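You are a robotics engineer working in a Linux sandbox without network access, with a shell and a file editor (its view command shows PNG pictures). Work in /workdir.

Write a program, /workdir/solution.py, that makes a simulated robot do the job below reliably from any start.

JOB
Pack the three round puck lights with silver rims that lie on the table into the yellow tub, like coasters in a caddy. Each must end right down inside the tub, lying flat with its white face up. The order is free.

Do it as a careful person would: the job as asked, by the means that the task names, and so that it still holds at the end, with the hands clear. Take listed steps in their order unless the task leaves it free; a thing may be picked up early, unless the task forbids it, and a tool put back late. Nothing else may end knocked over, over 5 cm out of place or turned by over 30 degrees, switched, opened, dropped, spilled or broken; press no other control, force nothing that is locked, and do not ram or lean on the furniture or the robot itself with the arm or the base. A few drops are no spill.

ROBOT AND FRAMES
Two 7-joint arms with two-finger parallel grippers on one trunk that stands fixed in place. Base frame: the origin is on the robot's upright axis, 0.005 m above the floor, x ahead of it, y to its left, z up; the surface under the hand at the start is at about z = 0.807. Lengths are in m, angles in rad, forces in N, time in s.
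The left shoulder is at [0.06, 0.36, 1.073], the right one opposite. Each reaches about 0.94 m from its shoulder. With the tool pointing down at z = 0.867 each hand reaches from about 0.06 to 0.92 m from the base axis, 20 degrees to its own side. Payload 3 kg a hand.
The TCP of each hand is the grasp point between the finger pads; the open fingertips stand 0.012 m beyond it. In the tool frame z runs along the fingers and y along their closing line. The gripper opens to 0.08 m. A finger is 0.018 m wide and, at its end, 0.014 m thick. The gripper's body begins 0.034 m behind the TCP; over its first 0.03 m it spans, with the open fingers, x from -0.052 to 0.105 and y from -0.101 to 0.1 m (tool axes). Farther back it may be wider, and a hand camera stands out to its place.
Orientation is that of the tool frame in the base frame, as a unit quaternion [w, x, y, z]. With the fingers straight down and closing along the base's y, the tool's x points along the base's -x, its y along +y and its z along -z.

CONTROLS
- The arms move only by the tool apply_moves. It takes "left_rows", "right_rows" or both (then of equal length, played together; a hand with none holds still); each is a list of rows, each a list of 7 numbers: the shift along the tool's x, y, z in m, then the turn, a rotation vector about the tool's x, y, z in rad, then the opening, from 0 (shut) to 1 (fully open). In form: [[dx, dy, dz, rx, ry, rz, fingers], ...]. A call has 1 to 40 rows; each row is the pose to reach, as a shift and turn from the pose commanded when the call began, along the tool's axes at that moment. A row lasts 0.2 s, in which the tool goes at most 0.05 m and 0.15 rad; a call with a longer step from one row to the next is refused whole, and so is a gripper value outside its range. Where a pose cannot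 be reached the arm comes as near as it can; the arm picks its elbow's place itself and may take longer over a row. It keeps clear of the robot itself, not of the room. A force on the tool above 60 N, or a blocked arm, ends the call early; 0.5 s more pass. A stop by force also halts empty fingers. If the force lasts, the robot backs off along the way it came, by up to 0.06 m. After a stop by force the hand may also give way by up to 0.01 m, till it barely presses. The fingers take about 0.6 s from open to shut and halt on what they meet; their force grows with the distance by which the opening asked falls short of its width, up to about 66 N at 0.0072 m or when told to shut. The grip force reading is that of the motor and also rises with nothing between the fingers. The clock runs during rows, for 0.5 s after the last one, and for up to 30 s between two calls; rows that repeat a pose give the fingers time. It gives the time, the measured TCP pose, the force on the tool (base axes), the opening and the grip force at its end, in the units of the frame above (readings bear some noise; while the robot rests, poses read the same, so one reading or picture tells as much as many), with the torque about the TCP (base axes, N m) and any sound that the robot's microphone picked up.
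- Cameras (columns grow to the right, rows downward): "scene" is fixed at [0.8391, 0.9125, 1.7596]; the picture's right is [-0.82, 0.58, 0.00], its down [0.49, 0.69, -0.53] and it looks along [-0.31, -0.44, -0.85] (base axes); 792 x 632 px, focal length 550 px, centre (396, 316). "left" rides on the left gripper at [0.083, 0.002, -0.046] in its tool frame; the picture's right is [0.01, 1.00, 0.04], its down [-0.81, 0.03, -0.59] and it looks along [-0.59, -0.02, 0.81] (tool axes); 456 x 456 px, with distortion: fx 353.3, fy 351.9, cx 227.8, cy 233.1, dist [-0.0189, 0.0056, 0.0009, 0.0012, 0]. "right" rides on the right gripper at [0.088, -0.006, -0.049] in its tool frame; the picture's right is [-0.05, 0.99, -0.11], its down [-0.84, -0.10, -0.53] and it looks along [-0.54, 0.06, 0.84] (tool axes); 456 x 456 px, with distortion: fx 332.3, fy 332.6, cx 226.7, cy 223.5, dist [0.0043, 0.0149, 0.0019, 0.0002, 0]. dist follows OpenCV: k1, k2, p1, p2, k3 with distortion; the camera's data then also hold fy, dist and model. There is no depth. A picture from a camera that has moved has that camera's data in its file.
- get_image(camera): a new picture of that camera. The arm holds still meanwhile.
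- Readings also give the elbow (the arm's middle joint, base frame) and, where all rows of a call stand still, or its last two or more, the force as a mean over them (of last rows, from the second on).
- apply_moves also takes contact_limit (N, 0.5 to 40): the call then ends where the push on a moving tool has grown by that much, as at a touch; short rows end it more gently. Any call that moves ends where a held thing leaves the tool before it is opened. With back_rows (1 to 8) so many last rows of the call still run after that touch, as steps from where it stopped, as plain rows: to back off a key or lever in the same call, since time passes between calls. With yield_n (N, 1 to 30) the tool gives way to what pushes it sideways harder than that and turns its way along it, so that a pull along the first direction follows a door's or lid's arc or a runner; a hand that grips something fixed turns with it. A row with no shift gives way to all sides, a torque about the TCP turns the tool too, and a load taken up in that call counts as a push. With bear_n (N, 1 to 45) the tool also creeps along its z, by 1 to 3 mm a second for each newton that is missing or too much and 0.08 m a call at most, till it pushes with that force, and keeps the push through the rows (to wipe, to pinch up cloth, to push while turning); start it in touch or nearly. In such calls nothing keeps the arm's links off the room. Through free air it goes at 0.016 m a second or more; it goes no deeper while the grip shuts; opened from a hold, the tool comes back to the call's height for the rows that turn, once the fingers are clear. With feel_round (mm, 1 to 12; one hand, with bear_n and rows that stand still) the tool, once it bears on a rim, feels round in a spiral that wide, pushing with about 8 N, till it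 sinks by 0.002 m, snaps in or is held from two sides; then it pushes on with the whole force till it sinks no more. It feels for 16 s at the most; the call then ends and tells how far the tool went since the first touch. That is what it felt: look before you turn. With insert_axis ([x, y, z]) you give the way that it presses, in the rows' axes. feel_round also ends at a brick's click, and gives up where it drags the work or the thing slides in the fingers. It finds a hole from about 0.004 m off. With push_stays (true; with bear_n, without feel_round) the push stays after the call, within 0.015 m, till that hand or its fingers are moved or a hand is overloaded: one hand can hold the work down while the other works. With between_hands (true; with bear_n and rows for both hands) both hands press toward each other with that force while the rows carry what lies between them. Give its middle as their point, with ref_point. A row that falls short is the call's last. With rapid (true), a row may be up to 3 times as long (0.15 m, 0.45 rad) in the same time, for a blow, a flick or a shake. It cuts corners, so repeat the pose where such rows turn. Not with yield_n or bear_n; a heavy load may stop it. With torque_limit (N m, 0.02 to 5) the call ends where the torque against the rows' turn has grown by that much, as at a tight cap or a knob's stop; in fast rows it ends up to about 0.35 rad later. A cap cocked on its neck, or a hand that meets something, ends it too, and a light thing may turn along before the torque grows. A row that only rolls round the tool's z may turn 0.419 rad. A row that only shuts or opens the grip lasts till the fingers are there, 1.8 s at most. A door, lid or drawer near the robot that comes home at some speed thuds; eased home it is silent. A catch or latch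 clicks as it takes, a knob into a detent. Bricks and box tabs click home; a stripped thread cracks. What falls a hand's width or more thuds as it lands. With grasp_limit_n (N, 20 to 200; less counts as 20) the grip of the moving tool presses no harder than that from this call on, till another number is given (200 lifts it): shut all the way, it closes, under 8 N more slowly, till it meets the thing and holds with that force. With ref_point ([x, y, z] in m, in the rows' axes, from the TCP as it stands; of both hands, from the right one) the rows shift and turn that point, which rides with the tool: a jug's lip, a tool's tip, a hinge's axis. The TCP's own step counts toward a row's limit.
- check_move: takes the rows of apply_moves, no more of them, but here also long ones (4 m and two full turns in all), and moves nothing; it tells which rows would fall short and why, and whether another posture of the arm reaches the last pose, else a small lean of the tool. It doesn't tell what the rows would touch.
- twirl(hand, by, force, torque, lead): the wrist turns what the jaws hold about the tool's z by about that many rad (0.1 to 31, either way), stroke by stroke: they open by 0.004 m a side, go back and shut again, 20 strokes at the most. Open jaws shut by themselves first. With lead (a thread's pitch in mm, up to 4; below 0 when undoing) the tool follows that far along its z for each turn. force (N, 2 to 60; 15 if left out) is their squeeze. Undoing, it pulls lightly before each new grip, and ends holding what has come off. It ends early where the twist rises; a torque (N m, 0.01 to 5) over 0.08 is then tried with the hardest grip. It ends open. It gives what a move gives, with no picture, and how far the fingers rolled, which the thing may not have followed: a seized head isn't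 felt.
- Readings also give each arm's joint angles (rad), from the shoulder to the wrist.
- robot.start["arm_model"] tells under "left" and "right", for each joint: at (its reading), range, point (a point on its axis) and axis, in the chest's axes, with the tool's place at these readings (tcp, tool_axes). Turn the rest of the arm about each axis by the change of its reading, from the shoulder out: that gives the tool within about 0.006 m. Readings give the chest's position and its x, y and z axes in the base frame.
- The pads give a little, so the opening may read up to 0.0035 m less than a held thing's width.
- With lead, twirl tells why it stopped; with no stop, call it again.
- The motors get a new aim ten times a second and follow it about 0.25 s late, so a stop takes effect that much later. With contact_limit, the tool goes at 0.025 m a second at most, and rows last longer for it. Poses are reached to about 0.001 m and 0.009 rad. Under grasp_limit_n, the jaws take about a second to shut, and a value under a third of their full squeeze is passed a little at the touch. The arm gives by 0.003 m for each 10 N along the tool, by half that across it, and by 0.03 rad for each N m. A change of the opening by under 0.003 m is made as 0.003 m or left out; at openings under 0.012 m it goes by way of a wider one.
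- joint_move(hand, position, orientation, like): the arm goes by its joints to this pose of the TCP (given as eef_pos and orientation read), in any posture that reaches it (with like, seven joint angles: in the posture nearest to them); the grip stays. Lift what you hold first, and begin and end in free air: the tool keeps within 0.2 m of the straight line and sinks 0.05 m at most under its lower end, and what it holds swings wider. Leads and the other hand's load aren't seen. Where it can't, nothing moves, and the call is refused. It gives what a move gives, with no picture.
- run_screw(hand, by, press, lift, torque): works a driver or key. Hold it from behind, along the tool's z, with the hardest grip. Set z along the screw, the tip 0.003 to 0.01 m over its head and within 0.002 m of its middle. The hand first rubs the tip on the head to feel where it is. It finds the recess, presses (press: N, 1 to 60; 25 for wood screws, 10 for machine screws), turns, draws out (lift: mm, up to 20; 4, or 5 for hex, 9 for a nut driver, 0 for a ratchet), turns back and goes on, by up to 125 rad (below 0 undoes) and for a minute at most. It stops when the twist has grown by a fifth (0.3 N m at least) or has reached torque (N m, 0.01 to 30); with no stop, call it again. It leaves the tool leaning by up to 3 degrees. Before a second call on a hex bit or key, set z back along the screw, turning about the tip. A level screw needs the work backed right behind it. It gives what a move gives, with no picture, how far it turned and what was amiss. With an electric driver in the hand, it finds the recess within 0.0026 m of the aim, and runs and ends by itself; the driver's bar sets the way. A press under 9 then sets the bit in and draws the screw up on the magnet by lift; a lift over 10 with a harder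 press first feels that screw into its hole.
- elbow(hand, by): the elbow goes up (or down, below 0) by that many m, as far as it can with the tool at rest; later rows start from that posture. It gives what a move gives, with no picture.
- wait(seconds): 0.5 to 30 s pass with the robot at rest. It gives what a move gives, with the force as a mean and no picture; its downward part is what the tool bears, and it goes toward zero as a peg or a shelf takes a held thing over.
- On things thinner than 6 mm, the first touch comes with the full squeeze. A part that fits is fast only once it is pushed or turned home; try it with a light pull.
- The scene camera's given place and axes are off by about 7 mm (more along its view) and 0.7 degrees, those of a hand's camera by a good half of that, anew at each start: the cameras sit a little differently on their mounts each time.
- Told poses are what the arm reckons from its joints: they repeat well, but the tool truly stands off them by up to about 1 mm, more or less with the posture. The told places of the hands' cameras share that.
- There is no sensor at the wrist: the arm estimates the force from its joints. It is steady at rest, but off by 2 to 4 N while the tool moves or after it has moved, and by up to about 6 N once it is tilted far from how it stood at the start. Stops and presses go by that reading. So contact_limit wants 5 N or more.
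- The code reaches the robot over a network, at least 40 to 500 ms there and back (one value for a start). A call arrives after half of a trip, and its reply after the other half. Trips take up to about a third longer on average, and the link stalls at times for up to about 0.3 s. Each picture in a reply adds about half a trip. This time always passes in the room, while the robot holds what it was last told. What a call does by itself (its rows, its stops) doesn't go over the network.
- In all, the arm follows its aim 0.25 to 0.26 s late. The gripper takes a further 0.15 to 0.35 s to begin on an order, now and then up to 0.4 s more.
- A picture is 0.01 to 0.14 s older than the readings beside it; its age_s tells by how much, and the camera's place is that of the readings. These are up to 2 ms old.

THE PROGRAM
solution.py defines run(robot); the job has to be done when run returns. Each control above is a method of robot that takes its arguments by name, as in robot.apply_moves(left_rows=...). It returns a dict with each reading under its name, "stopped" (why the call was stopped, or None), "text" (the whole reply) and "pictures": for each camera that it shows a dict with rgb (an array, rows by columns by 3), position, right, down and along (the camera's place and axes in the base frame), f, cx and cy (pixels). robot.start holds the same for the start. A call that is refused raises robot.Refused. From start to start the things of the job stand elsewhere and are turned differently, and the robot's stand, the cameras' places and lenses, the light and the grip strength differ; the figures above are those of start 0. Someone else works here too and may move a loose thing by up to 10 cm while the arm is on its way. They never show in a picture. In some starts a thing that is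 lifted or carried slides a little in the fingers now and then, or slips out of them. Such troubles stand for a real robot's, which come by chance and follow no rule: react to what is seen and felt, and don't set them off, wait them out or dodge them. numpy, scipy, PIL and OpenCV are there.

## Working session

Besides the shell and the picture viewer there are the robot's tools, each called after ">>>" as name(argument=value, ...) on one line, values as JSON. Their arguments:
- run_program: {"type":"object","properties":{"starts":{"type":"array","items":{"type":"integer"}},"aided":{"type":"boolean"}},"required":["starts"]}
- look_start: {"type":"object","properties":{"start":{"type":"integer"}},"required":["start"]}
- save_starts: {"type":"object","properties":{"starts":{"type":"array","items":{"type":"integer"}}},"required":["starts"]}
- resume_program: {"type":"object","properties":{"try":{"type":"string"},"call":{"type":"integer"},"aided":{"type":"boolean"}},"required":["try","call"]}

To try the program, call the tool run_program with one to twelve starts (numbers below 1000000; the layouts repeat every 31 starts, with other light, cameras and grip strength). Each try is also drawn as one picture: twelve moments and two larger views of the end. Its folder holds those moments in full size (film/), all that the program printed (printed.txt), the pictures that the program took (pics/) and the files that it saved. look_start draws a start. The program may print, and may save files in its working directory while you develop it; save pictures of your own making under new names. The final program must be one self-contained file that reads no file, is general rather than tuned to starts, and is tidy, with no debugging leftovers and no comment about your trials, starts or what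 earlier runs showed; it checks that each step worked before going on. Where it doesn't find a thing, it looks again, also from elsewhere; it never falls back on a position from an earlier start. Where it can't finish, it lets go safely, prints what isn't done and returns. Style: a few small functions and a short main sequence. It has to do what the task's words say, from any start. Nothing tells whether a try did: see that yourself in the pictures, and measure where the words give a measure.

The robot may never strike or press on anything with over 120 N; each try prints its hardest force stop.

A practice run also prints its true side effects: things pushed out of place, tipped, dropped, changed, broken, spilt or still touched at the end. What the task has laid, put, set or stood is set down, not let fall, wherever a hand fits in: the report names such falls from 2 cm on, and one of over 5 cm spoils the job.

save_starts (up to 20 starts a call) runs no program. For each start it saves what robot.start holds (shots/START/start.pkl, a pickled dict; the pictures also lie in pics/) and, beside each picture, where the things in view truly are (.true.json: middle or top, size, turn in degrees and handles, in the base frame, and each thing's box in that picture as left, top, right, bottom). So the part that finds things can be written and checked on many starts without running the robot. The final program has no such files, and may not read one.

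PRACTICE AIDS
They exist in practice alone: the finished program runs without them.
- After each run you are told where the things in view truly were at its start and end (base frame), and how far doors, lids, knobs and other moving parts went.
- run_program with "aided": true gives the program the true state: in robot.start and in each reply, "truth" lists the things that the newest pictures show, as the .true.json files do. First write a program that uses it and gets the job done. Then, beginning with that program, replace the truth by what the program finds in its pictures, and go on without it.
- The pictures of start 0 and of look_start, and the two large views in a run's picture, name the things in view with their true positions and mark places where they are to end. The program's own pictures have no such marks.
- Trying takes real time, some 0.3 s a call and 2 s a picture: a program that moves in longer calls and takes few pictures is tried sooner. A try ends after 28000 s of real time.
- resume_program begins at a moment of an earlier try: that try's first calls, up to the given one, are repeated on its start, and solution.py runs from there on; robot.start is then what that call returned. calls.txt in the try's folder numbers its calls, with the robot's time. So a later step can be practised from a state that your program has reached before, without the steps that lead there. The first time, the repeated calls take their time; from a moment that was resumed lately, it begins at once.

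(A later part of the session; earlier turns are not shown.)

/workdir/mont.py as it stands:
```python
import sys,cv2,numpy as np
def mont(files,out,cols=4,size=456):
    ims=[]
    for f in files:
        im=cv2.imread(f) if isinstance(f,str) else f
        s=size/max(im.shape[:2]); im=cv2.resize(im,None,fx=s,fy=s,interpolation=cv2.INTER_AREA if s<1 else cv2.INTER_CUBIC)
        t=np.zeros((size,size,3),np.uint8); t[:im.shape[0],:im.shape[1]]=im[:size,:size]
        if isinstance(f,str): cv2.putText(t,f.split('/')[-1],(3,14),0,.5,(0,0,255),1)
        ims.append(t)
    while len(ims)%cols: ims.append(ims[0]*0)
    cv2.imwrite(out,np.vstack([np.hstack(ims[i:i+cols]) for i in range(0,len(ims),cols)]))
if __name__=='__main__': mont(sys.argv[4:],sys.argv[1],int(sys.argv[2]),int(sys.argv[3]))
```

```bash
cd /workdir && cat t_layers2.py; cat solution.py
```

```text
"""Per try: the last picture of each look into the tub, with the stack height read from the three."""
import sys,glob,json,cv2,numpy as np, main as M, tl
from mont import mont
ims=[]
for d in sorted(glob.glob(f'runs/{sys.argv[1]}_start*')):
    s=int(d.split('start')[1]); P,tub,z=tl.facts(s%31); c=np.r_[tub['centre'][:2],tub['foot_top_z'][1]]
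    fs=sorted(f for f in glob.glob(d+'/pics/*.json') if 'true' not in f); last=0; counts=[]
    ends=[i for i,f in enumerate(fs) if 'scene' in f and i>6]+[len(fs)]
    for i in ends:
        mt=M.Mount(); pics=[]
        for f in fs[i-3:i]:
            D=json.load(open(f)); bgr=cv2.imread(f[:-4]+'png'); D['rgb']=bgr[...,::-1]; pics.append(M.Picture(D,mt,np.r_[c[:2],z]))
        try: t=M.triangulate(pics,[M.spot(p,M.TUB,c) for p in pics],M.TUB)
        except M.Setback: counts.append(None); continue
        n=M.stack_height(pics,t); counts.append(round(float(n),1))
        if round(n)>last:
            last=round(n); u,v=pics[-1].project(t.centre)
            im=cv2.getRectSubPix(bgr,(280,280),(float(u),float(v))); im=(255*(im/255)**0.7).astype(np.uint8)
            cv2.putText(im,f'{s}:{last}',(5,25),0,.9,(0,0,255),2); ims.append(im)
    print(s,counts)
mont(ims,'v/a.png',9,190)
"""Pack the three puck lights, white face up, into the yellow tub.

The scene camera gives rough places, the hand cameras exact ones. Fingers that hold a puck
across its rim do not fit into the tub. So each puck is stood on its edge, pinched by its
faces, lowered onto the tub's floor or the stack, and laid over there.
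A hand's pose is [x, y, z, yaw, lean, roll]; lean points the fingers ahead, roll to the left.
"""
from contextlib import contextmanager, suppress
from copy import copy
from dataclasses import dataclass, replace
from functools import cached_property, partial
from itertools import product

import cv2
import numpy as np
from numpy.linalg import norm
from scipy import ndimage
from scipy.optimize import least_squares
from scipy.spatial.transform import Rotation

PUCKS = 3
ROUNDS = 24
TRIES = 6               # with a puck at one place
PUCK_HEIGHT = 0.37      # in puck radii
FACE_RADIUS = 0.81      # in puck radii
PUCK_RADIUS = 0.7       # in tub radii
TUB_HEIGHT = 1.42       # in tub radii
TUB_DEPTH = 1.33        # in tub radii
TABLE_DEPTH = 0.55      # before the cabinets, in table heights
CLUTTER_HEIGHT = 0.042  # loose things on the table are no taller
TRAVEL_HEIGHT = 0.115   # over the table
EASY_REACH = 0.23       # an upright hand works this far off the middle of its reach
TIP_GAP = 0.003         # between fingertips and table in a grip across the rim
PINCH = 0.008           # how far below a standing puck's top the TCP pinches it
STAND_LEAN = np.radians(26)
LAY_ROLL = np.radians(27)
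UP = np.array([0, 0, 1.0, 0, 0, 0])
REST_YAW = np.radians(50)  # an idle arm points this far outward
REST_POSTURE = [-REST_YAW, -0.9, 0, 2.6, 0, 1.4, 0]
FINGERS_DOWN = Rotation.from_euler("Y", np.pi)
TURNS = np.radians(np.arange(-100, 101, 10))     # yaws, from the line shoulder to target
SWEEP = np.radians(np.arange(0, 91, 15))         # a puck's way from flat to upright
FACINGS = np.radians(np.arange(-65, 65.1, 0.5))  # ways in which the cabinets may lie

# Wanted views: turn, lean, angle between the line of sight and the fingers, distance.
WIDE_VIEW = (0, 0, 30, 0.45)
FAR_VIEWS = [(-25, 0, 28, 0.36), (25, 0, 28, 0.36)]
NEAR_VIEWS = [(0, 20, 28, 0.30), (-40, 0, 36, 0.22), (40, 0, 20, 0.20), (0, -10, 25, 0.20)]
TUB_VIEWS = [(-70, -10, 26, 0.15), (0, -10, 20, 0.15), (70, -10, 26, 0.15)]

# The hand as balls (x, y, z, radius) in the tool frame.
FINGERS = [(0, s * y, z, r) for s in (-1, 1)
           for y, z, r in ((0.047, 0.005, 0.011), (0.051, -0.009, 0.012), (0.057, -0.024, 0.014))]
HAND = ([(0, y, -0.057, 0.026) for y in np.linspace(-0.08, 0.08, 9)]
        + [(0, y, -0.1, 0.036) for y in np.linspace(-0.07, 0.07, 5)]
        + [(0, 0, z, 0.052) for z in (-0.14, -0.2, -0.26)]
        + [(-0.032, 0, -0.055, 0.024), (0.092, 0, -0.062, 0.022), (0.06, 0, -0.09, 0.015)])
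# The forearm as balls from the wrist: toward the elbow, toward the other arm, radius.
FOREARM = np.array([(back, 0, 0.06) for back in (0, 0.07, 0.14, 0.21)] + [(0, 0.08, 0.05), (0.08, 0.085, 0.035)])


class Setback(Exception):
    """A step did not work out."""


class Slip(Setback):
    """The puck has left the fingers."""


def ramp(x, low, high):
    return np.clip((x - low) / (high - low), 0, 1)


def unit(vectors):
    return vectors / norm(vectors, axis=-1, keepdims=True)


def ring(count):
    turn = np.arange(count) * 2 * np.pi / count
    return np.c_[np.cos(turn), np.sin(turn), np.zeros(count)]


def grid(centre, half, cell):
    """Level grid of points around centre."""
    x, y = (np.arange(-h, h, cell) for h in np.broadcast_to(half, 2))
    return np.stack(np.broadcast_arrays(x[:, None], y, 0.0), -1) + centre


def wrap(angles):
    return (angles + np.pi) % (2 * np.pi) - np.pi


def risk(gap, wanted, least, weight):
    """Cost of a gap: none while it is as wide as wanted, endless below the least."""
    return np.where(gap > least, weight * ramp(gap, wanted, least), np.inf)


def attitude(poses):
    return Rotation.from_euler("ZYX", poses[..., 3:] * [1, -1, 1]) * FINGERS_DOWN


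def make_poses(places, yaw=0.0, lean=0.0, roll=0.0):
    return np.stack(np.broadcast_arrays(*np.moveaxis(places, -1, 0), yaw, lean, roll), -1)


def shifted(poses, ahead, left, up):
    cos, sin = np.cos(poses[..., 3]), np.sin(poses[..., 3])
    return poses + make_poses(np.stack([cos * ahead - sin * left, sin * ahead + cos * left, up + 0 * cos], -1))


def drawn_back(poses, distance):
    """The poses moved back along the fingers."""
    return poses - make_poses(attitude(poses).apply([0, 0, distance]))


# ---------------------------------------------------------------- seeing

class Mount:
    """How far a camera sits off its told place and axes, and how well that is known."""

    def __init__(self):
        self.error = np.zeros(6)
        self.trust = np.diag(1 / np.repeat([0.003, 0.006], 3))


class Picture:
    """An undistorted picture. on_table is a point near which it shows the table's colour."""

    def __init__(self, data, mount, on_table):
        self.mount, self.on_table = mount, np.array(on_table)
        self.told_place = np.array(data["position"], float)
        self.told_axes = Rotation.from_matrix(np.c_[data["right"], data["down"], data["along"]])
        self.lens = np.array([[data["f"], 0, data["cx"]], [0, data.get("fy", data["f"]), data["cy"]], [0, 0, 1]])
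        rgb = np.asarray(data["rgb"], np.float32)
        maps = cv2.initUndistortRectifyMap(self.lens, np.array(data.get("dist", [0] * 5), float), None,
                                           self.lens, rgb.shape[1::-1], cv2.CV_32FC1)
        rgb = cv2.remap(rgb, *maps, cv2.INTER_LINEAR, borderMode=cv2.BORDER_REPLICATE)
        r, g, b = cv2.split(np.log(cv2.GaussianBlur(rgb, (0, 0), 1.0) + 8))
        self.red, self.yellow, self.light = r - g, g - b, (r + g + b) / 3

    def camera(self, error=None):
        error = self.mount.error if error is None else error
        return (self.told_place + self.told_axes.apply(error[:3]),
                (self.told_axes * Rotation.from_rotvec(error[3:])).as_matrix())

    def in_frame(self, origin, axes):
        """The same picture with its camera told in another frame."""
        other = copy(self)
        other.told_place, other.told_axes = axes.inv().apply(self.told_place - origin), axes.inv() * self.told_axes
        return other

    def project(self, points, error=None):
        place, axes = self.camera(error)
        seen = (points - place) @ axes @ self.lens.T
        return seen[..., :2] / np.maximum(seen[..., 2:], 1e-6)

    def sample(self, layer, points, outside=np.nan):
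        u, v = np.moveaxis(self.project(points), -1, 0)
        return ndimage.map_coordinates(layer, [v, u], np.float32, order=1, cval=outside)

    @cached_property
    def tint(self):
        """Redness and yellowness beyond the table's, which takes out the colour cast."""
        spots = grid(self.on_table, 0.8, 0.005).reshape(-1, 3)
        weights = (norm(spots - self.on_table, axis=1) ** 2 + 0.01) ** -3
        red, yellow = (self.sample(layer, spots, 0) for layer in (self.red, self.yellow))
        counts, reds, yellows = np.histogram2d(red, yellow, 40, [[0.1, 0.5], [0.2, 0.7]], weights=weights)
        i, j = ndimage.maximum_position(ndimage.gaussian_filter(counts, 2.5, mode="constant"))
        return self.red - float(reds[i:i + 2].mean()), self.yellow - float(yellows[j:j + 2].mean())

    @cached_property
    def bare(self):
        """Where bare table shows. Shiny sides mirror it, so edges beside a thing count to the thing."""
        red, yellow = (cv2.GaussianBlur(layer, (0, 0), 1.0) for layer in self.tint)
        warm, hue = red + yellow, 1.4 * red - 0.8 * yellow
        odd = ndimage.binary_opening(np.hypot(warm / np.where(warm > 0, 0.26, 0.2), hue / 0.13) > 1, iterations=3)
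        edges = np.hypot(*np.gradient(cv2.GaussianBlur(cv2.medianBlur(self.light, 5), (0, 0), 1.0))) > 0.045
        things = odd | edges & ndimage.binary_dilation(odd, iterations=18)
        return ~(things | ndimage.binary_closing(things, iterations=4))

    def line_votes(self):
        """For each of FACINGS, how much long straight edge runs level and square to it."""
        grey = np.clip((self.light - 2) * 70, 0, 255).astype(np.uint8)
        ends = cv2.createLineSegmentDetector().detect(grey)[0].reshape(-1, 2, 2)
        rays = np.insert(ends, 2, 1, axis=2) @ np.linalg.inv(self.lens).T @ self.camera()[1].T
        x, y, _ = np.cross(rays[:, 0], rays[:, 1]).T
        lengths = np.maximum(norm(ends[:, 0] - ends[:, 1], axis=1) - 30, 0)
        return np.exp(-(np.sin(FACINGS[:, None] - np.arctan2(y, x)) / 0.04) ** 2) @ lengths


@dataclass
class Kind:
    """How a round thing shows: its mask in a picture, its radii and how much of its outline counts."""
    name: str
    mask: callable
    radii: tuple
    far_side_only: bool
    least_score: float
    noise: float


PUCK = Kind("puck", lambda p: ramp(-sum(p.tint), 0.08, 0.3), (0.027, 0.042), False, 0.6, 0.0003)
MIRRORING_PUCK = replace(PUCK, least_score=0.38)
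FACE = Kind("white face", lambda p: 2 * p.light, (0.022, 0.034), False, 0.75, 0.0003)
TUB = Kind("tub", lambda p: ramp(p.tint[1], 0.12, 0.5), (0.034, 0.066), True, 0.35, 0.0007)
HALF_HIDDEN_TUB = Kind("tub", lambda p: ramp(p.tint[1], 0.08, 0.3), (0.034, 0.066), True, 0.25, 0.002)
ROUGH_TUB = Kind("tub", lambda p: ramp(p.yellow, 0.65, 1.0), (0.036, 0.062), True, 0.2, 0.01)


@dataclass
class Disc:
    """A level circle: a puck's top or the tub's rim."""
    centre: np.ndarray
    radius: float
    score: float = 1.0


def find_discs(picture, kind, around, half, cell=0.002):
    """Circles of this kind on the level plane through around, the most complete first."""
    spots = grid(around, half, cell)
    flat = picture.sample(kind.mask(picture), spots)
    gx, gy = (np.nan_to_num(ndimage.gaussian_filter(flat, 1.0, order, truncate=2.5)) for order in ((1, 0), (0, 1)))
    size = np.hypot(gx, gy) + 1e-6
    strength = np.minimum(size / 0.25, 1)
    if kind.far_side_only:
        away = unit(spots[..., :2] - picture.told_place[:2])
        strength *= (gx * away[..., 0] + gy * away[..., 1]) / size < 0.5
    ways = ring(32)[:, :2].astype(np.float32)
    edges = [strength * ramp(-(gx * x + gy * y) / size, 0.88, 0.97) for x, y in ways]
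    radii = np.arange(*kind.radii, cell / 2)
    scores = np.array([sum(np.roll(edge, -np.rint(way * r / cell).astype(int), (0, 1))
                           for edge, way in zip(edges, ways)) for r in radii]) / len(ways)
    best = scores.max(0)
    peaks = np.argwhere((best > 0.2) & (best == ndimage.maximum_filter(best, int(0.08 / cell))))
    discs = [Disc(spots[i, j], radii[scores[:, i, j].argmax()], best[i, j]) for i, j in peaks]
    return sorted(discs, key=lambda disc: -disc.score)


def trace(picture, kind, disc, slack=0.005):
    """The disc fitted closely to its outline in the picture."""
    ways = ring(96)
    if kind.far_side_only:
        ways = ways[ways[:, :2] @ unit(disc.centre[:2] - picture.told_place[:2]) > -0.4]
    radii = disc.radius + np.arange(-slack, slack + 0.0001, 0.0002)
    spokes = disc.centre + ways[:, None] * radii[:, None]
    drop = np.nan_to_num(-ndimage.gaussian_filter1d(picture.sample(kind.mask(picture), spokes), 3, order=1))
    outline = spokes[np.arange(len(ways)), drop.argmax(1), :2][drop.max(1) >= 0.4 * drop.max()]
    fit = least_squares(lambda c: norm(outline - c[:2], axis=1) - c[2], [*disc.centre[:2], disc.radius],
                        loss="cauchy", f_scale=0.0007)
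    return Disc(np.r_[fit.x[:2], disc.centre[2]], fit.x[2], disc.score)


def by_face(picture, puck):
    """A lying puck by its white face, where that shows well: its rim may mirror the table's colour."""
    kind = replace(FACE, radii=puck.radius * np.array([0.77, 0.89]))
    for face in find_discs(picture, kind, puck.centre, 0.04, 0.001):
        if face.score > 0.85:
            face = trace(picture, kind, face, 0.0025)
            return Disc(face.centre, face.radius / FACE_RADIUS)
    return puck


def spot(picture, kind, around, within=0.16):
    """The disc of this kind nearest to a place, taken to lie at that height."""
    discs = [d for d in find_discs(picture, kind, around, within + 0.06)
             if d.score > kind.least_score and norm(d.centre - around) < within]
    if not discs:
        raise Setback(f"no {kind.name} is seen near {np.round(around, 2)}")
    disc = trace(picture, kind, min(discs, key=lambda d: norm(d.centre - around) - 0.3 * d.score))
    return by_face(picture, disc) if kind is PUCK else disc


def spot_face(picture, puck, facing):
    """The puck as it stands on edge near its place, and the yaw near facing in which its white face looks."""
    kind = replace(FACE, radii=FACE_RADIUS * puck.radius + np.array([-0.002, 0.002]))
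    found = []
    for turn, depth in product(np.linspace(-0.75, 0.75, 7), np.linspace(-0.12, 0.12, 17)):
        axes = Rotation.from_euler("ZY", [facing + turn, np.pi / 2])
        plane = puck.centre + axes.apply([0, 0, depth + PUCK_HEIGHT * puck.radius / 2])
        for face in find_discs(picture.in_frame(plane, axes), kind, np.zeros(3), (0.046, 0.16)):
            if face.score > kind.least_score and abs(face.centre[0]) < 0.01:
                found.append((face.score - np.hypot(depth, face.centre[1]) - 0.2 * abs(turn), turn, plane, axes, face))
    if not found:
        raise Setback("no standing puck is seen")
    _, turn, plane, axes, face = max(found, key=lambda entry: entry[0])
    eye = picture.camera()[0]
    ray = plane + axes.apply(trace(picture.in_frame(plane, axes), kind, face).centre) - eye
    middle = eye + ray * (plane[2] - eye[2]) / ray[2] - axes.apply([0, 0, PUCK_HEIGHT * puck.radius / 2])
    return Disc(middle, puck.radius, face.score), facing + turn
< truncated lines 311-718 >
...ctures = survey(use(arms, guess), TUB, guess, TUB_VIEWS)
    by_size = bench.under(tub.centre) + [0, 0, TUB_HEIGHT * tub.radius]  # steep views alone tell heights poorly
    bench.tub = Disc((tub.centre + by_size) / 2, tub.radius)
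    return stack_height(pictures, tub)


# ---------------------------------------------------------------- handling

def tip_depth(lean):
    """How far the fingertips reach below the TCP."""
    return 0.0125 * np.cos(lean) + 0.009 * abs(np.sin(lean))


def poses_at(arm, point, leans):
    """Poses with the fingertips at the point, and their costs: upright and unturned ones are cheapest."""
    turn, lean = np.array(list(product(TURNS, np.radians(leans)))).T
    poses = make_poses(point, arm.heading(point) + turn, lean) + np.outer(tip_depth(lean), UP)
    return poses, arm.strain(poses) + 2 * abs(lean) + 0.3 * abs(turn)


@dataclass
class Hold:
    """Poses in which to take hold of a puck, their costs, and where the hand is to go from each."""
    poses: np.ndarray
    costs: np.ndarray
    sequel: callable = lambda pose: pose
    grips: bool = True


def grips(arm, centre, clutter):
    poses, costs = poses_at(arm, arm.bench.under(centre), (0, 10, 18, 24, 30))
    costs += arm.risk(poses, arm.bench) + np.maximum(arm.risk(poses, clutter), arm.risk(poses + 0.012 * UP, clutter))
    return Hold(poses, costs)


def upended(poses, radius, angles=SWEEP):
    """Where gripping poses go as a puck turns up by the angles with its low edge at the table."""
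    height = tip_depth(STAND_LEAN) + TIP_GAP
    aheads = (height - PUCK_HEIGHT * radius / 2) * np.sin(angles)
    ups = height * (np.cos(angles) - 1) + radius * np.sin(angles)
    return np.array([shifted(poses, ahead, 0, up) - [0, 0, 0, 0, angle, 0]
                     for ahead, up, angle in zip(aheads, ups, angles)])


def stands(arm, places, radius, clutter):
    """Grips from which a puck is turned up on its edge, place by place."""
    turns = np.radians(np.r_[-140:-59:10, 60:141:10])
    places = np.reshape(places, (-1, 1, 3))
    poses = make_poses(places, arm.heading(places) + turns, STAND_LEAN).reshape(-1, 6) + tip_depth(STAND_LEAN) * UP
    costs = np.max([arm.strain(on) + arm.risk(on, arm.bench) + arm.risk(on, clutter)
                    for on in upended(poses, radius, SWEEP[::2])], 0)
    costs += np.tile(abs(abs(turns) - 1.8), len(places))
    costs += 1.5 * arm.bench.trouble(poses[:, :3]) + 4 * arm.bench.brink(poses) ** 2
    return Hold(poses, costs, lambda pose: np.r_[upended(pose, radius), upended(pose, radius)[:1:-1] + 0.09 * UP])


def draws(arm, puck, clutter):
    """Ways to draw the puck over the table, each with its cost and that of the grip that follows."""
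    middle = puck.centre - [0, 0, PUCK_HEIGHT * puck.radius / 2]
    for way, length in product(ring(24), (0.02, 0.035, 0.05, 0.08, 0.11)):
        shift, goal = make_poses(way * length), puck.centre + way * length
        lead = middle + (puck.radius - 0.005) * ring(24)[ring(24) @ way > -0.1]
        bumps = 2 * clutter.risk(np.linspace(lead + 0.006 * way, lead + length * way, 12), 0.002).max()
        if bumps < np.inf:
            poses, costs = poses_at(arm, puck.centre + 0.55 * puck.radius * way, (-25, 0, 15, 25, 32, 38))
            costs += np.max([arm.strain(on) + arm.risk(on, arm.bench, HAND) + arm.risk(on, clutter, HAND)
                             for on in np.linspace(poses, poses + shift, 2 + int(length / 0.03))], 0)
            then = min(grips(arm, goal, clutter).costs.min(), 20 + 30 * norm(goal - arm.home[:3]))
            hold = Hold(poses, costs, partial(np.add, shift), grips=False)
            yield 0.4 * costs.min() + bumps + 10 * length + then, hold


def choose_hold(arm, puck, pictures):
    """Grip the puck where it lies, unless it is much easier to get at a little way off."""
    grip = grips(arm, puck.centre, Clutter(arm.bench, pictures, puck))
    if grip.costs.min() < 4:
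        return grip
    for wanted in FAR_VIEWS:
        with suppress(Setback):
            pictures.append(view(arm, arm.bench.under(0.72 * puck.centre + 0.28 * arm.home[:3]), *wanted))
    clutter = Clutter(arm.bench, pictures, puck)
    grip = grips(arm, puck.centre, clutter)
    cost, hold = min([(grip.costs.min() - 8, grip), *draws(arm, puck, clutter)], key=lambda plan: plan[0])
    if cost == np.inf:
        raise Setback("a puck lies where the hand cannot get at it")
    return hold


def draw_out(arm, puck, hold):
    """Draw the puck over the table with shut fingertips; gives its new place."""
    pose = arm.go_above_best(hold.poses, hold.costs, hold.sequel)
    spot(arm.look(puck.centre), MIRRORING_PUCK, puck.centre, within=0.008)
    arm.grip(0.0)
    arm.creep(pose + 0.02 * UP)
    arm.touch_down(pose)
    arm.follow([arm.pose, hold.sequel(arm.pose)] - 0.0015 * UP, step=0.004)
    arm.rise()
    arm.let_go()
    return puck.centre + (hold.sequel(pose) - pose)[:3]


def pick(arm, puck, hold):
    """Grip the puck across its rim with the fingertips just off the table; gives that pose."""
    pose = arm.go_above_best(hold.poses, hold.costs, hold.sequel)
    arm.creep(pose + 0.035 * UP)
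    spot(arm.look(puck.centre), MIRRORING_PUCK, puck.centre, within=0.015)
    arm.creep(pose + 0.02 * UP)
    arm.touch_down(pose)
    table = arm.pose[2] - tip_depth(pose[4])
    arm.move(np.r_[pose[:2], arm.pose[2] + TIP_GAP, pose[3:]])
    if not arm.grasp(2 * puck.radius):
        raise Setback("the fingers missed the puck")
    arm.bench.height = table
    return arm.pose


def lower(arm, pose, play):
    """Bring the held puck straight down onto what is to bear it."""
    arm.creep([np.r_[pose[:2], arm.pose[2], pose[3:]], pose + (play + 0.005) * UP])
    arm.touch_down(pose, play)


@contextmanager
def carrying(arm, width):
    """Lift the held puck, and put it back if what follows goes wrong."""
    pose = arm.pose
    arm.hanging = max(pose[2] - arm.bench.height - 0.016, 0)
    try:
        arm.rise()
        yield
    except Setback:
        with suppress(Setback):
            if arm.grasp(width):
                arm.rise()
                arm.move(arm.route(arm.above(pose)))
        if arm.grasp(width):
            arm.creep(pose + 0.02 * UP)
            arm.touch_down(pose)
        raise
    finally:
        arm.hanging = 0.0


def free_places(arm, packers, puck, clutter):
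    """Places to set the puck down, priced by how well one of the packing arms can stand it up there."""
    def stretch(hand):
        return risk(EASY_REACH - hand.effort(places), 0.06, 0.015, 1.5)

    def standing(hand):
        least = stands(hand, places, puck.radius, clutter).costs.reshape(len(places), -1).min(1)
        return least if arm in packers else np.minimum(least, 6)

    bench = arm.bench
    places = grid(bench.under(arm.shoulder), 0.8, 0.02).reshape(-1, 3)
    costs = 2 * clutter.risk(places, puck.radius + 0.01) + bench.risk(places, 0.06) + stretch(arm)
    costs += norm(places - bench.tub.centre, axis=1) + bench.brink(places)
    places, costs = places[costs < np.inf], costs[costs < np.inf]
    if len(places):
        costs += np.min([stretch(packer) + 2 * standing(packer) for packer in packers], 0)
    return places, costs


def pass_on(arm, puck, hold, packers, pictures):
    """Move the puck to a free place within a packing arm's reach; gives that place."""
    bench = arm.bench
    along = 0.3 * np.cross(UP[:3], bench.ahead)
    for target in [(puck.centre + bench.tub.centre) / 2, *bench.tub.centre + np.outer([0, 1, -1], along)]:
        with suppress(Setback):
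            pictures.append(view(arm, bench.under(target), *WIDE_VIEW))
        clutter = Clutter(bench, pictures, puck)
        places, costs = free_places(arm, packers, puck, clutter)
        if (costs < (2.5 if arm in packers else 14)).any():
            break
    if not np.isfinite(costs).any():
        raise Setback("there is no free place to stand a puck up")
    pose = pick(arm, puck, hold)
    with carrying(arm, 2 * puck.radius):
        poses = make_poses(places, arm.heading(places), pose[4])
        poses[:, 2] = pose[2]
        costs += arm.strain(poses) + arm.risk(poses, arm.bench) + arm.risk(poses, clutter)
        goal = arm.go_above_best(poses, costs)
        lower(arm, goal, play=0.015)
    arm.let_go()
    return np.r_[goal[:2], puck.centre[2]]


def stand_up(arm, puck, hold):
    """Turn the puck up on its edge and let go; gives the yaw in which its top then looks."""
    pose = pick(arm, puck, hold)
    sweep, retreat = np.split(hold.sequel(pose), [len(SWEEP)])
    try:
        arm.move(sweep + 0.012 * UP, step=0.01)
        arm.touch_down(sweep[-1])
    except Setback:
        if arm.grasp(2 * puck.radius):
            arm.move([*sweep[sweep[:, 4] > arm.pose[4]][::-1], pose] + 0.012 * UP, step=0.01)
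            arm.touch_down(pose)
        raise
    arm.grip(1.0)
    arm.move(arm.pose + 1.1 * puck.radius * UP, step=0.0015)  # slowly: the fingers brake a puck that rolls
    arm.move(retreat)
    return pose[3]


def find_face(arm, puck, facing):
    """Look at the standing puck from one side after another till its white face shows.

    In one view a lying puck can look like a standing one, so a steeper view has to agree.
    """
    puck = Disc(arm.bench.under(puck.centre) + [0, 0, puck.radius], puck.radius)
    for side in facing + np.radians([0, 180, 90, -90]):
        with suppress(Setback):
            turn = np.degrees(wrap(side + np.pi - arm.heading(puck.centre)))
            first, _ = spot_face(view(arm, puck.centre, turn, 20, 36, 0.24), puck, side)
            second, yaw = spot_face(view(arm, first.centre, turn, 0, 36, 0.2), first, side)
            if norm(second.centre - first.centre) < 0.008:
                return second, yaw
    raise Setback("no puck stands on edge")


def pinch(arm, puck, facing):
    """Take the standing puck by its faces and tip it back a little, white face up."""
    heading = arm.heading(puck.centre)
    turns = wrap(facing + np.radians([-90, 90]) - heading)
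    poses = make_poses(puck.centre, heading + turns) + (puck.radius - PINCH) * UP

    def tipped(pose):
        rolls = np.sign(np.sin(facing - pose[3])) * np.linspace(LAY_ROLL, 0.1 * LAY_ROLL, 4)
        options = make_poses(pose[:3], pose[3], 0, rolls)
        return options[np.argmin(sum(arm.strain(options + up * UP).clip(1.5, 4) for up in (0, 0.08)))]

    pose = arm.go_above_best(poses, arm.strain(poses) + arm.risk(poses, arm.bench) + abs(turns), tipped)
    arm.creep([pose + 0.03 * UP, pose])
    if not arm.grasp(PUCK_HEIGHT * puck.radius):
        raise Setback("the fingers missed the standing puck")
    arm.move([pose + 0.006 * UP, tipped(pose)], step=0.003)


def lay_in(arm, puck):
    """Lower the pinched puck aslant till its low edge rests in the tub, and draw the fingers away."""
    tub, thickness, side = arm.bench.tub, PUCK_HEIGHT * puck.radius, np.sign(arm.pose[5])
    stack = (TUB_HEIGHT - TUB_DEPTH) * tub.radius + 1.15 * thickness  # give or take a puck
    height = stack + puck.radius * np.cos(LAY_ROLL) + thickness / 2 * np.sin(LAY_ROLL)
    middles = make_poses(arm.bench.under(tub.centre), arm.heading(tub.centre) + TURNS, 0, side * LAY_ROLL)
    poses = drawn_back(shifted(middles, 0, 0.2 * side * puck.radius, height), puck.radius - PINCH)
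    with carrying(arm, thickness):
        pose = arm.go_above_best(poses, arm.strain(poses) + arm.risk(poses + 0.08 * UP, arm.bench) + 0.3 * abs(TURNS))
        spot(arm.look(tub.centre), HALF_HIDDEN_TUB, tub.centre, within=0.011)
        lower(arm, pose, play=0.022)
        arm.move([shifted(arm.pose, 0, side * share * puck.radius, 0.001) for share in (0, 0.15)], step=0.003)
    arm.grip((thickness + 0.006) / 0.08)
    arm.move(drawn_back(arm.pose, 0.04), step=0.005)
    arm.rise()


def make_room(arms, arm, puck, pictures):
    """Draw or carry the puck on till an arm that reaches the tub can stand it up; gives arm, puck and grips."""
    bench = arm.bench
    efforts = [hand.effort(bench.tub.centre) for hand in arms]
    packers = [hand for hand, effort in zip(arms, efforts) if effort <= max(min(efforts), EASY_REACH)]
    for moves in range(8):
        if arm in packers:
            with suppress(Setback):
                pictures += (view(arm, bench.under(puck.centre), *wanted) for wanted in [WIDE_VIEW] + FAR_VIEWS)
        clutter = Clutter(bench, pictures, puck)
        holds = {packer: stands(packer, bench.under(puck.centre), puck.radius, clutter) for packer in packers}
        takers = [packer for packer in packers if holds[packer].costs.min() < 3.5 + 0.4 * moves]
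        if arm in takers:
            return arm, puck, holds[arm]
        place = puck.centre
        if not takers:
            with bench.minding(puck):
                hold = choose_hold(arm, puck, pictures)
                place = pass_on(arm, puck, hold, packers, pictures) if hold.grips else draw_out(arm, puck, hold)
            takers = packers if hold.grips else [arm]
        if arm not in takers:
            arm.park()
            arm = takers[0]
        puck, newest = survey(arm, PUCK, place, NEAR_VIEWS)
        pictures = pictures[-12:] + newest
    raise Setback("no room is found to stand a puck up")


@contextmanager
def attempt(*arms):
    """Tell of a setback, and leave the hands open and clear in any case."""
    try:
        yield
    except Setback as setback:
        print("Setback:", setback)
    for arm in arms:
        arm.let_go()


def pack_standing(arm, puck, facing):
    """Bring a puck that stands on edge into the tub; after a setback, look for it below the hand."""
    for _ in range(3):
        puck, facing = find_face(arm, puck, facing)
        with attempt(arm):
            pinch(arm, puck, facing)
            lay_in(arm, puck)
            return
        puck = Disc(arm.pose[:3], puck.radius)
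    raise Setback("a standing puck does not get into the tub")


def pack_one(arms, bench):
    """Pack a lying puck, or else one that stands where a step went wrong; tells whether there was any."""
    if found := find_puck(arms, bench):
        arm, puck, hold = make_room(arms, *found)
        with bench.minding(puck):
            pack_standing(arm, puck, stand_up(arm, puck, hold))
    elif found := bench.mishaps and bench.mishaps.pop():
        arm = use(arms, found.centre, bench.tub.centre)
        pack_standing(arm, found, arm.heading(found.centre) + np.pi)
    return bool(found)


def run(robot):
    bench = Bench((robot.start["left_eef_pos"][2] + robot.start["right_eef_pos"][2]) / 2 - 0.3)
    arms = [Arm(robot, side, bench) for side in ("left", "right")]
    packed = 0
    for _ in range(ROUNDS):
        with attempt(*arms):
            packed = round(count_packed(arms, bench))
            if packed >= PUCKS or not pack_one(arms, bench):
                break
    for arm in arms:
        with attempt():
            arm.park()
    if packed != PUCKS:
        print(f"Not done: {packed} of {PUCKS} puck lights are seen to lie flat in the tub.")
```

View /workdir/v/a.png

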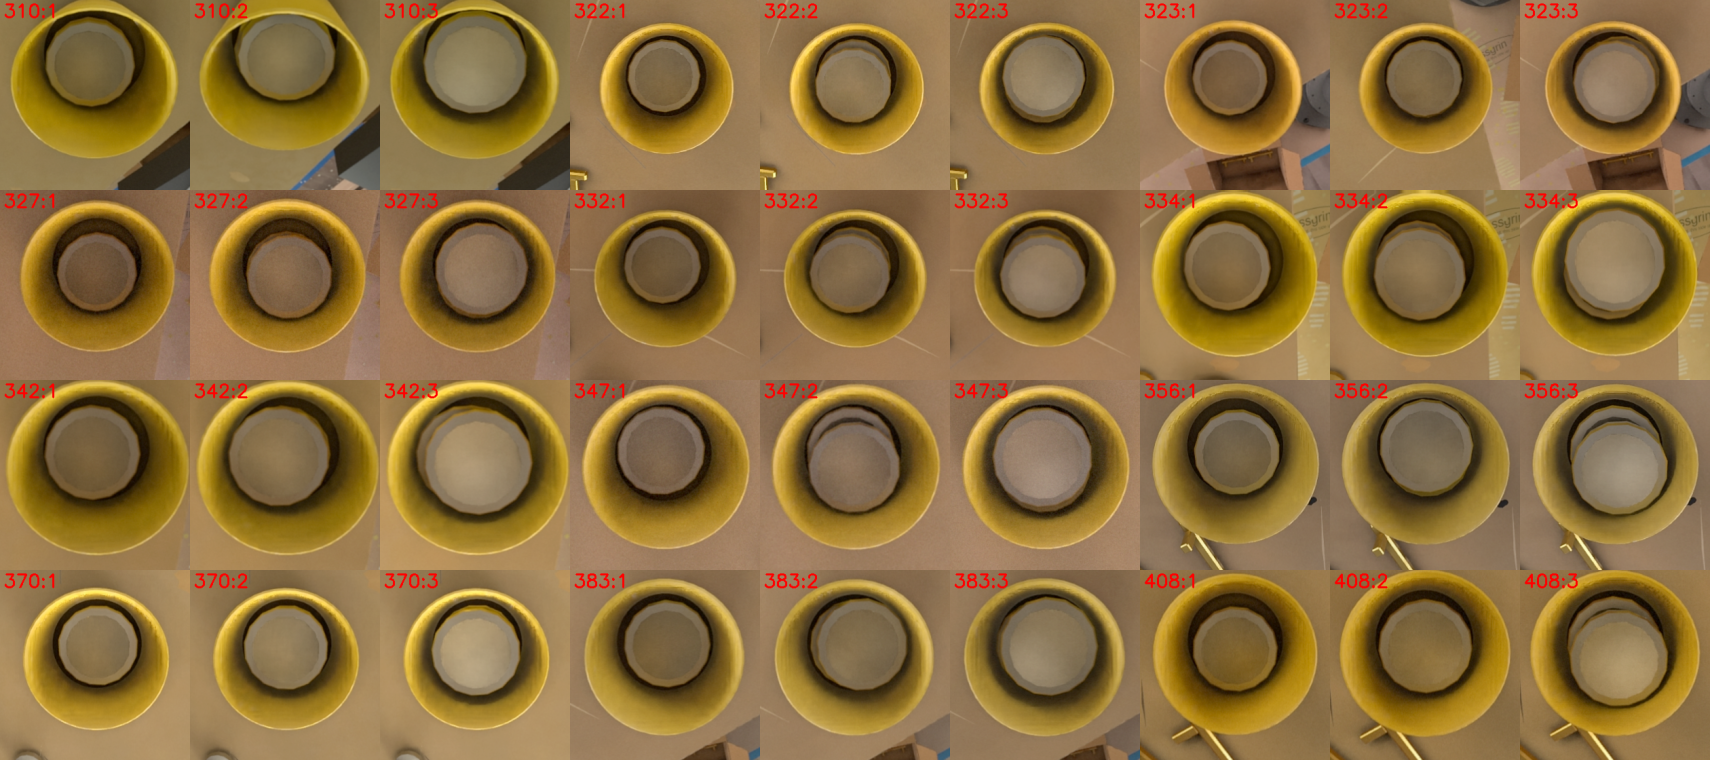

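```bash
cd /workdir && for d in runs/043_start*; do echo "== $d"; cat $d/printed.txt; done; grep -nE "open\(|DBG|imwrite|truth|pickle" solution.py; python3 -m py_compile solution.py && echo compiles
```

```text
== runs/043_start310
== runs/043_start322
== runs/043_start323
Setback: no puck is seen near [0.7  0.02 0.86]
Setback: the puck slipped out of the fingers
Setback: the puck slipped out of the fingers
Setback: the puck slipped out of the fingers
== runs/043_start327
Setback: the puck slipped out of the fingers
Setback: the puck slipped out of the fingers
== runs/043_start332
Setback: the puck slipped out of the fingers
Setback: the puck slipped out of the fingers
Setback: the puck slipped out of the fingers
== runs/043_start334
Setback: no puck is seen near [0.63 0.16 0.82]
== runs/043_start342
Setback: no puck is seen near [0.83 0.06 0.84]
== runs/043_start347
== runs/043_start356
Setback: no puck is seen near [ 0.38 -0.22  0.93]
Setback: the right hand fell short
== runs/043_start370
== runs/043_start383
Setback: the puck slipped out of the fingers
Setback: the puck slipped out of the fingers
Setback: the puck slipped out of the fingers
Setback: the puck slipped out of the fingers
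Setback: the puck slipped out of the fingers
== runs/043_start408
Setback: the right hand finds no clear pose
compiles
```

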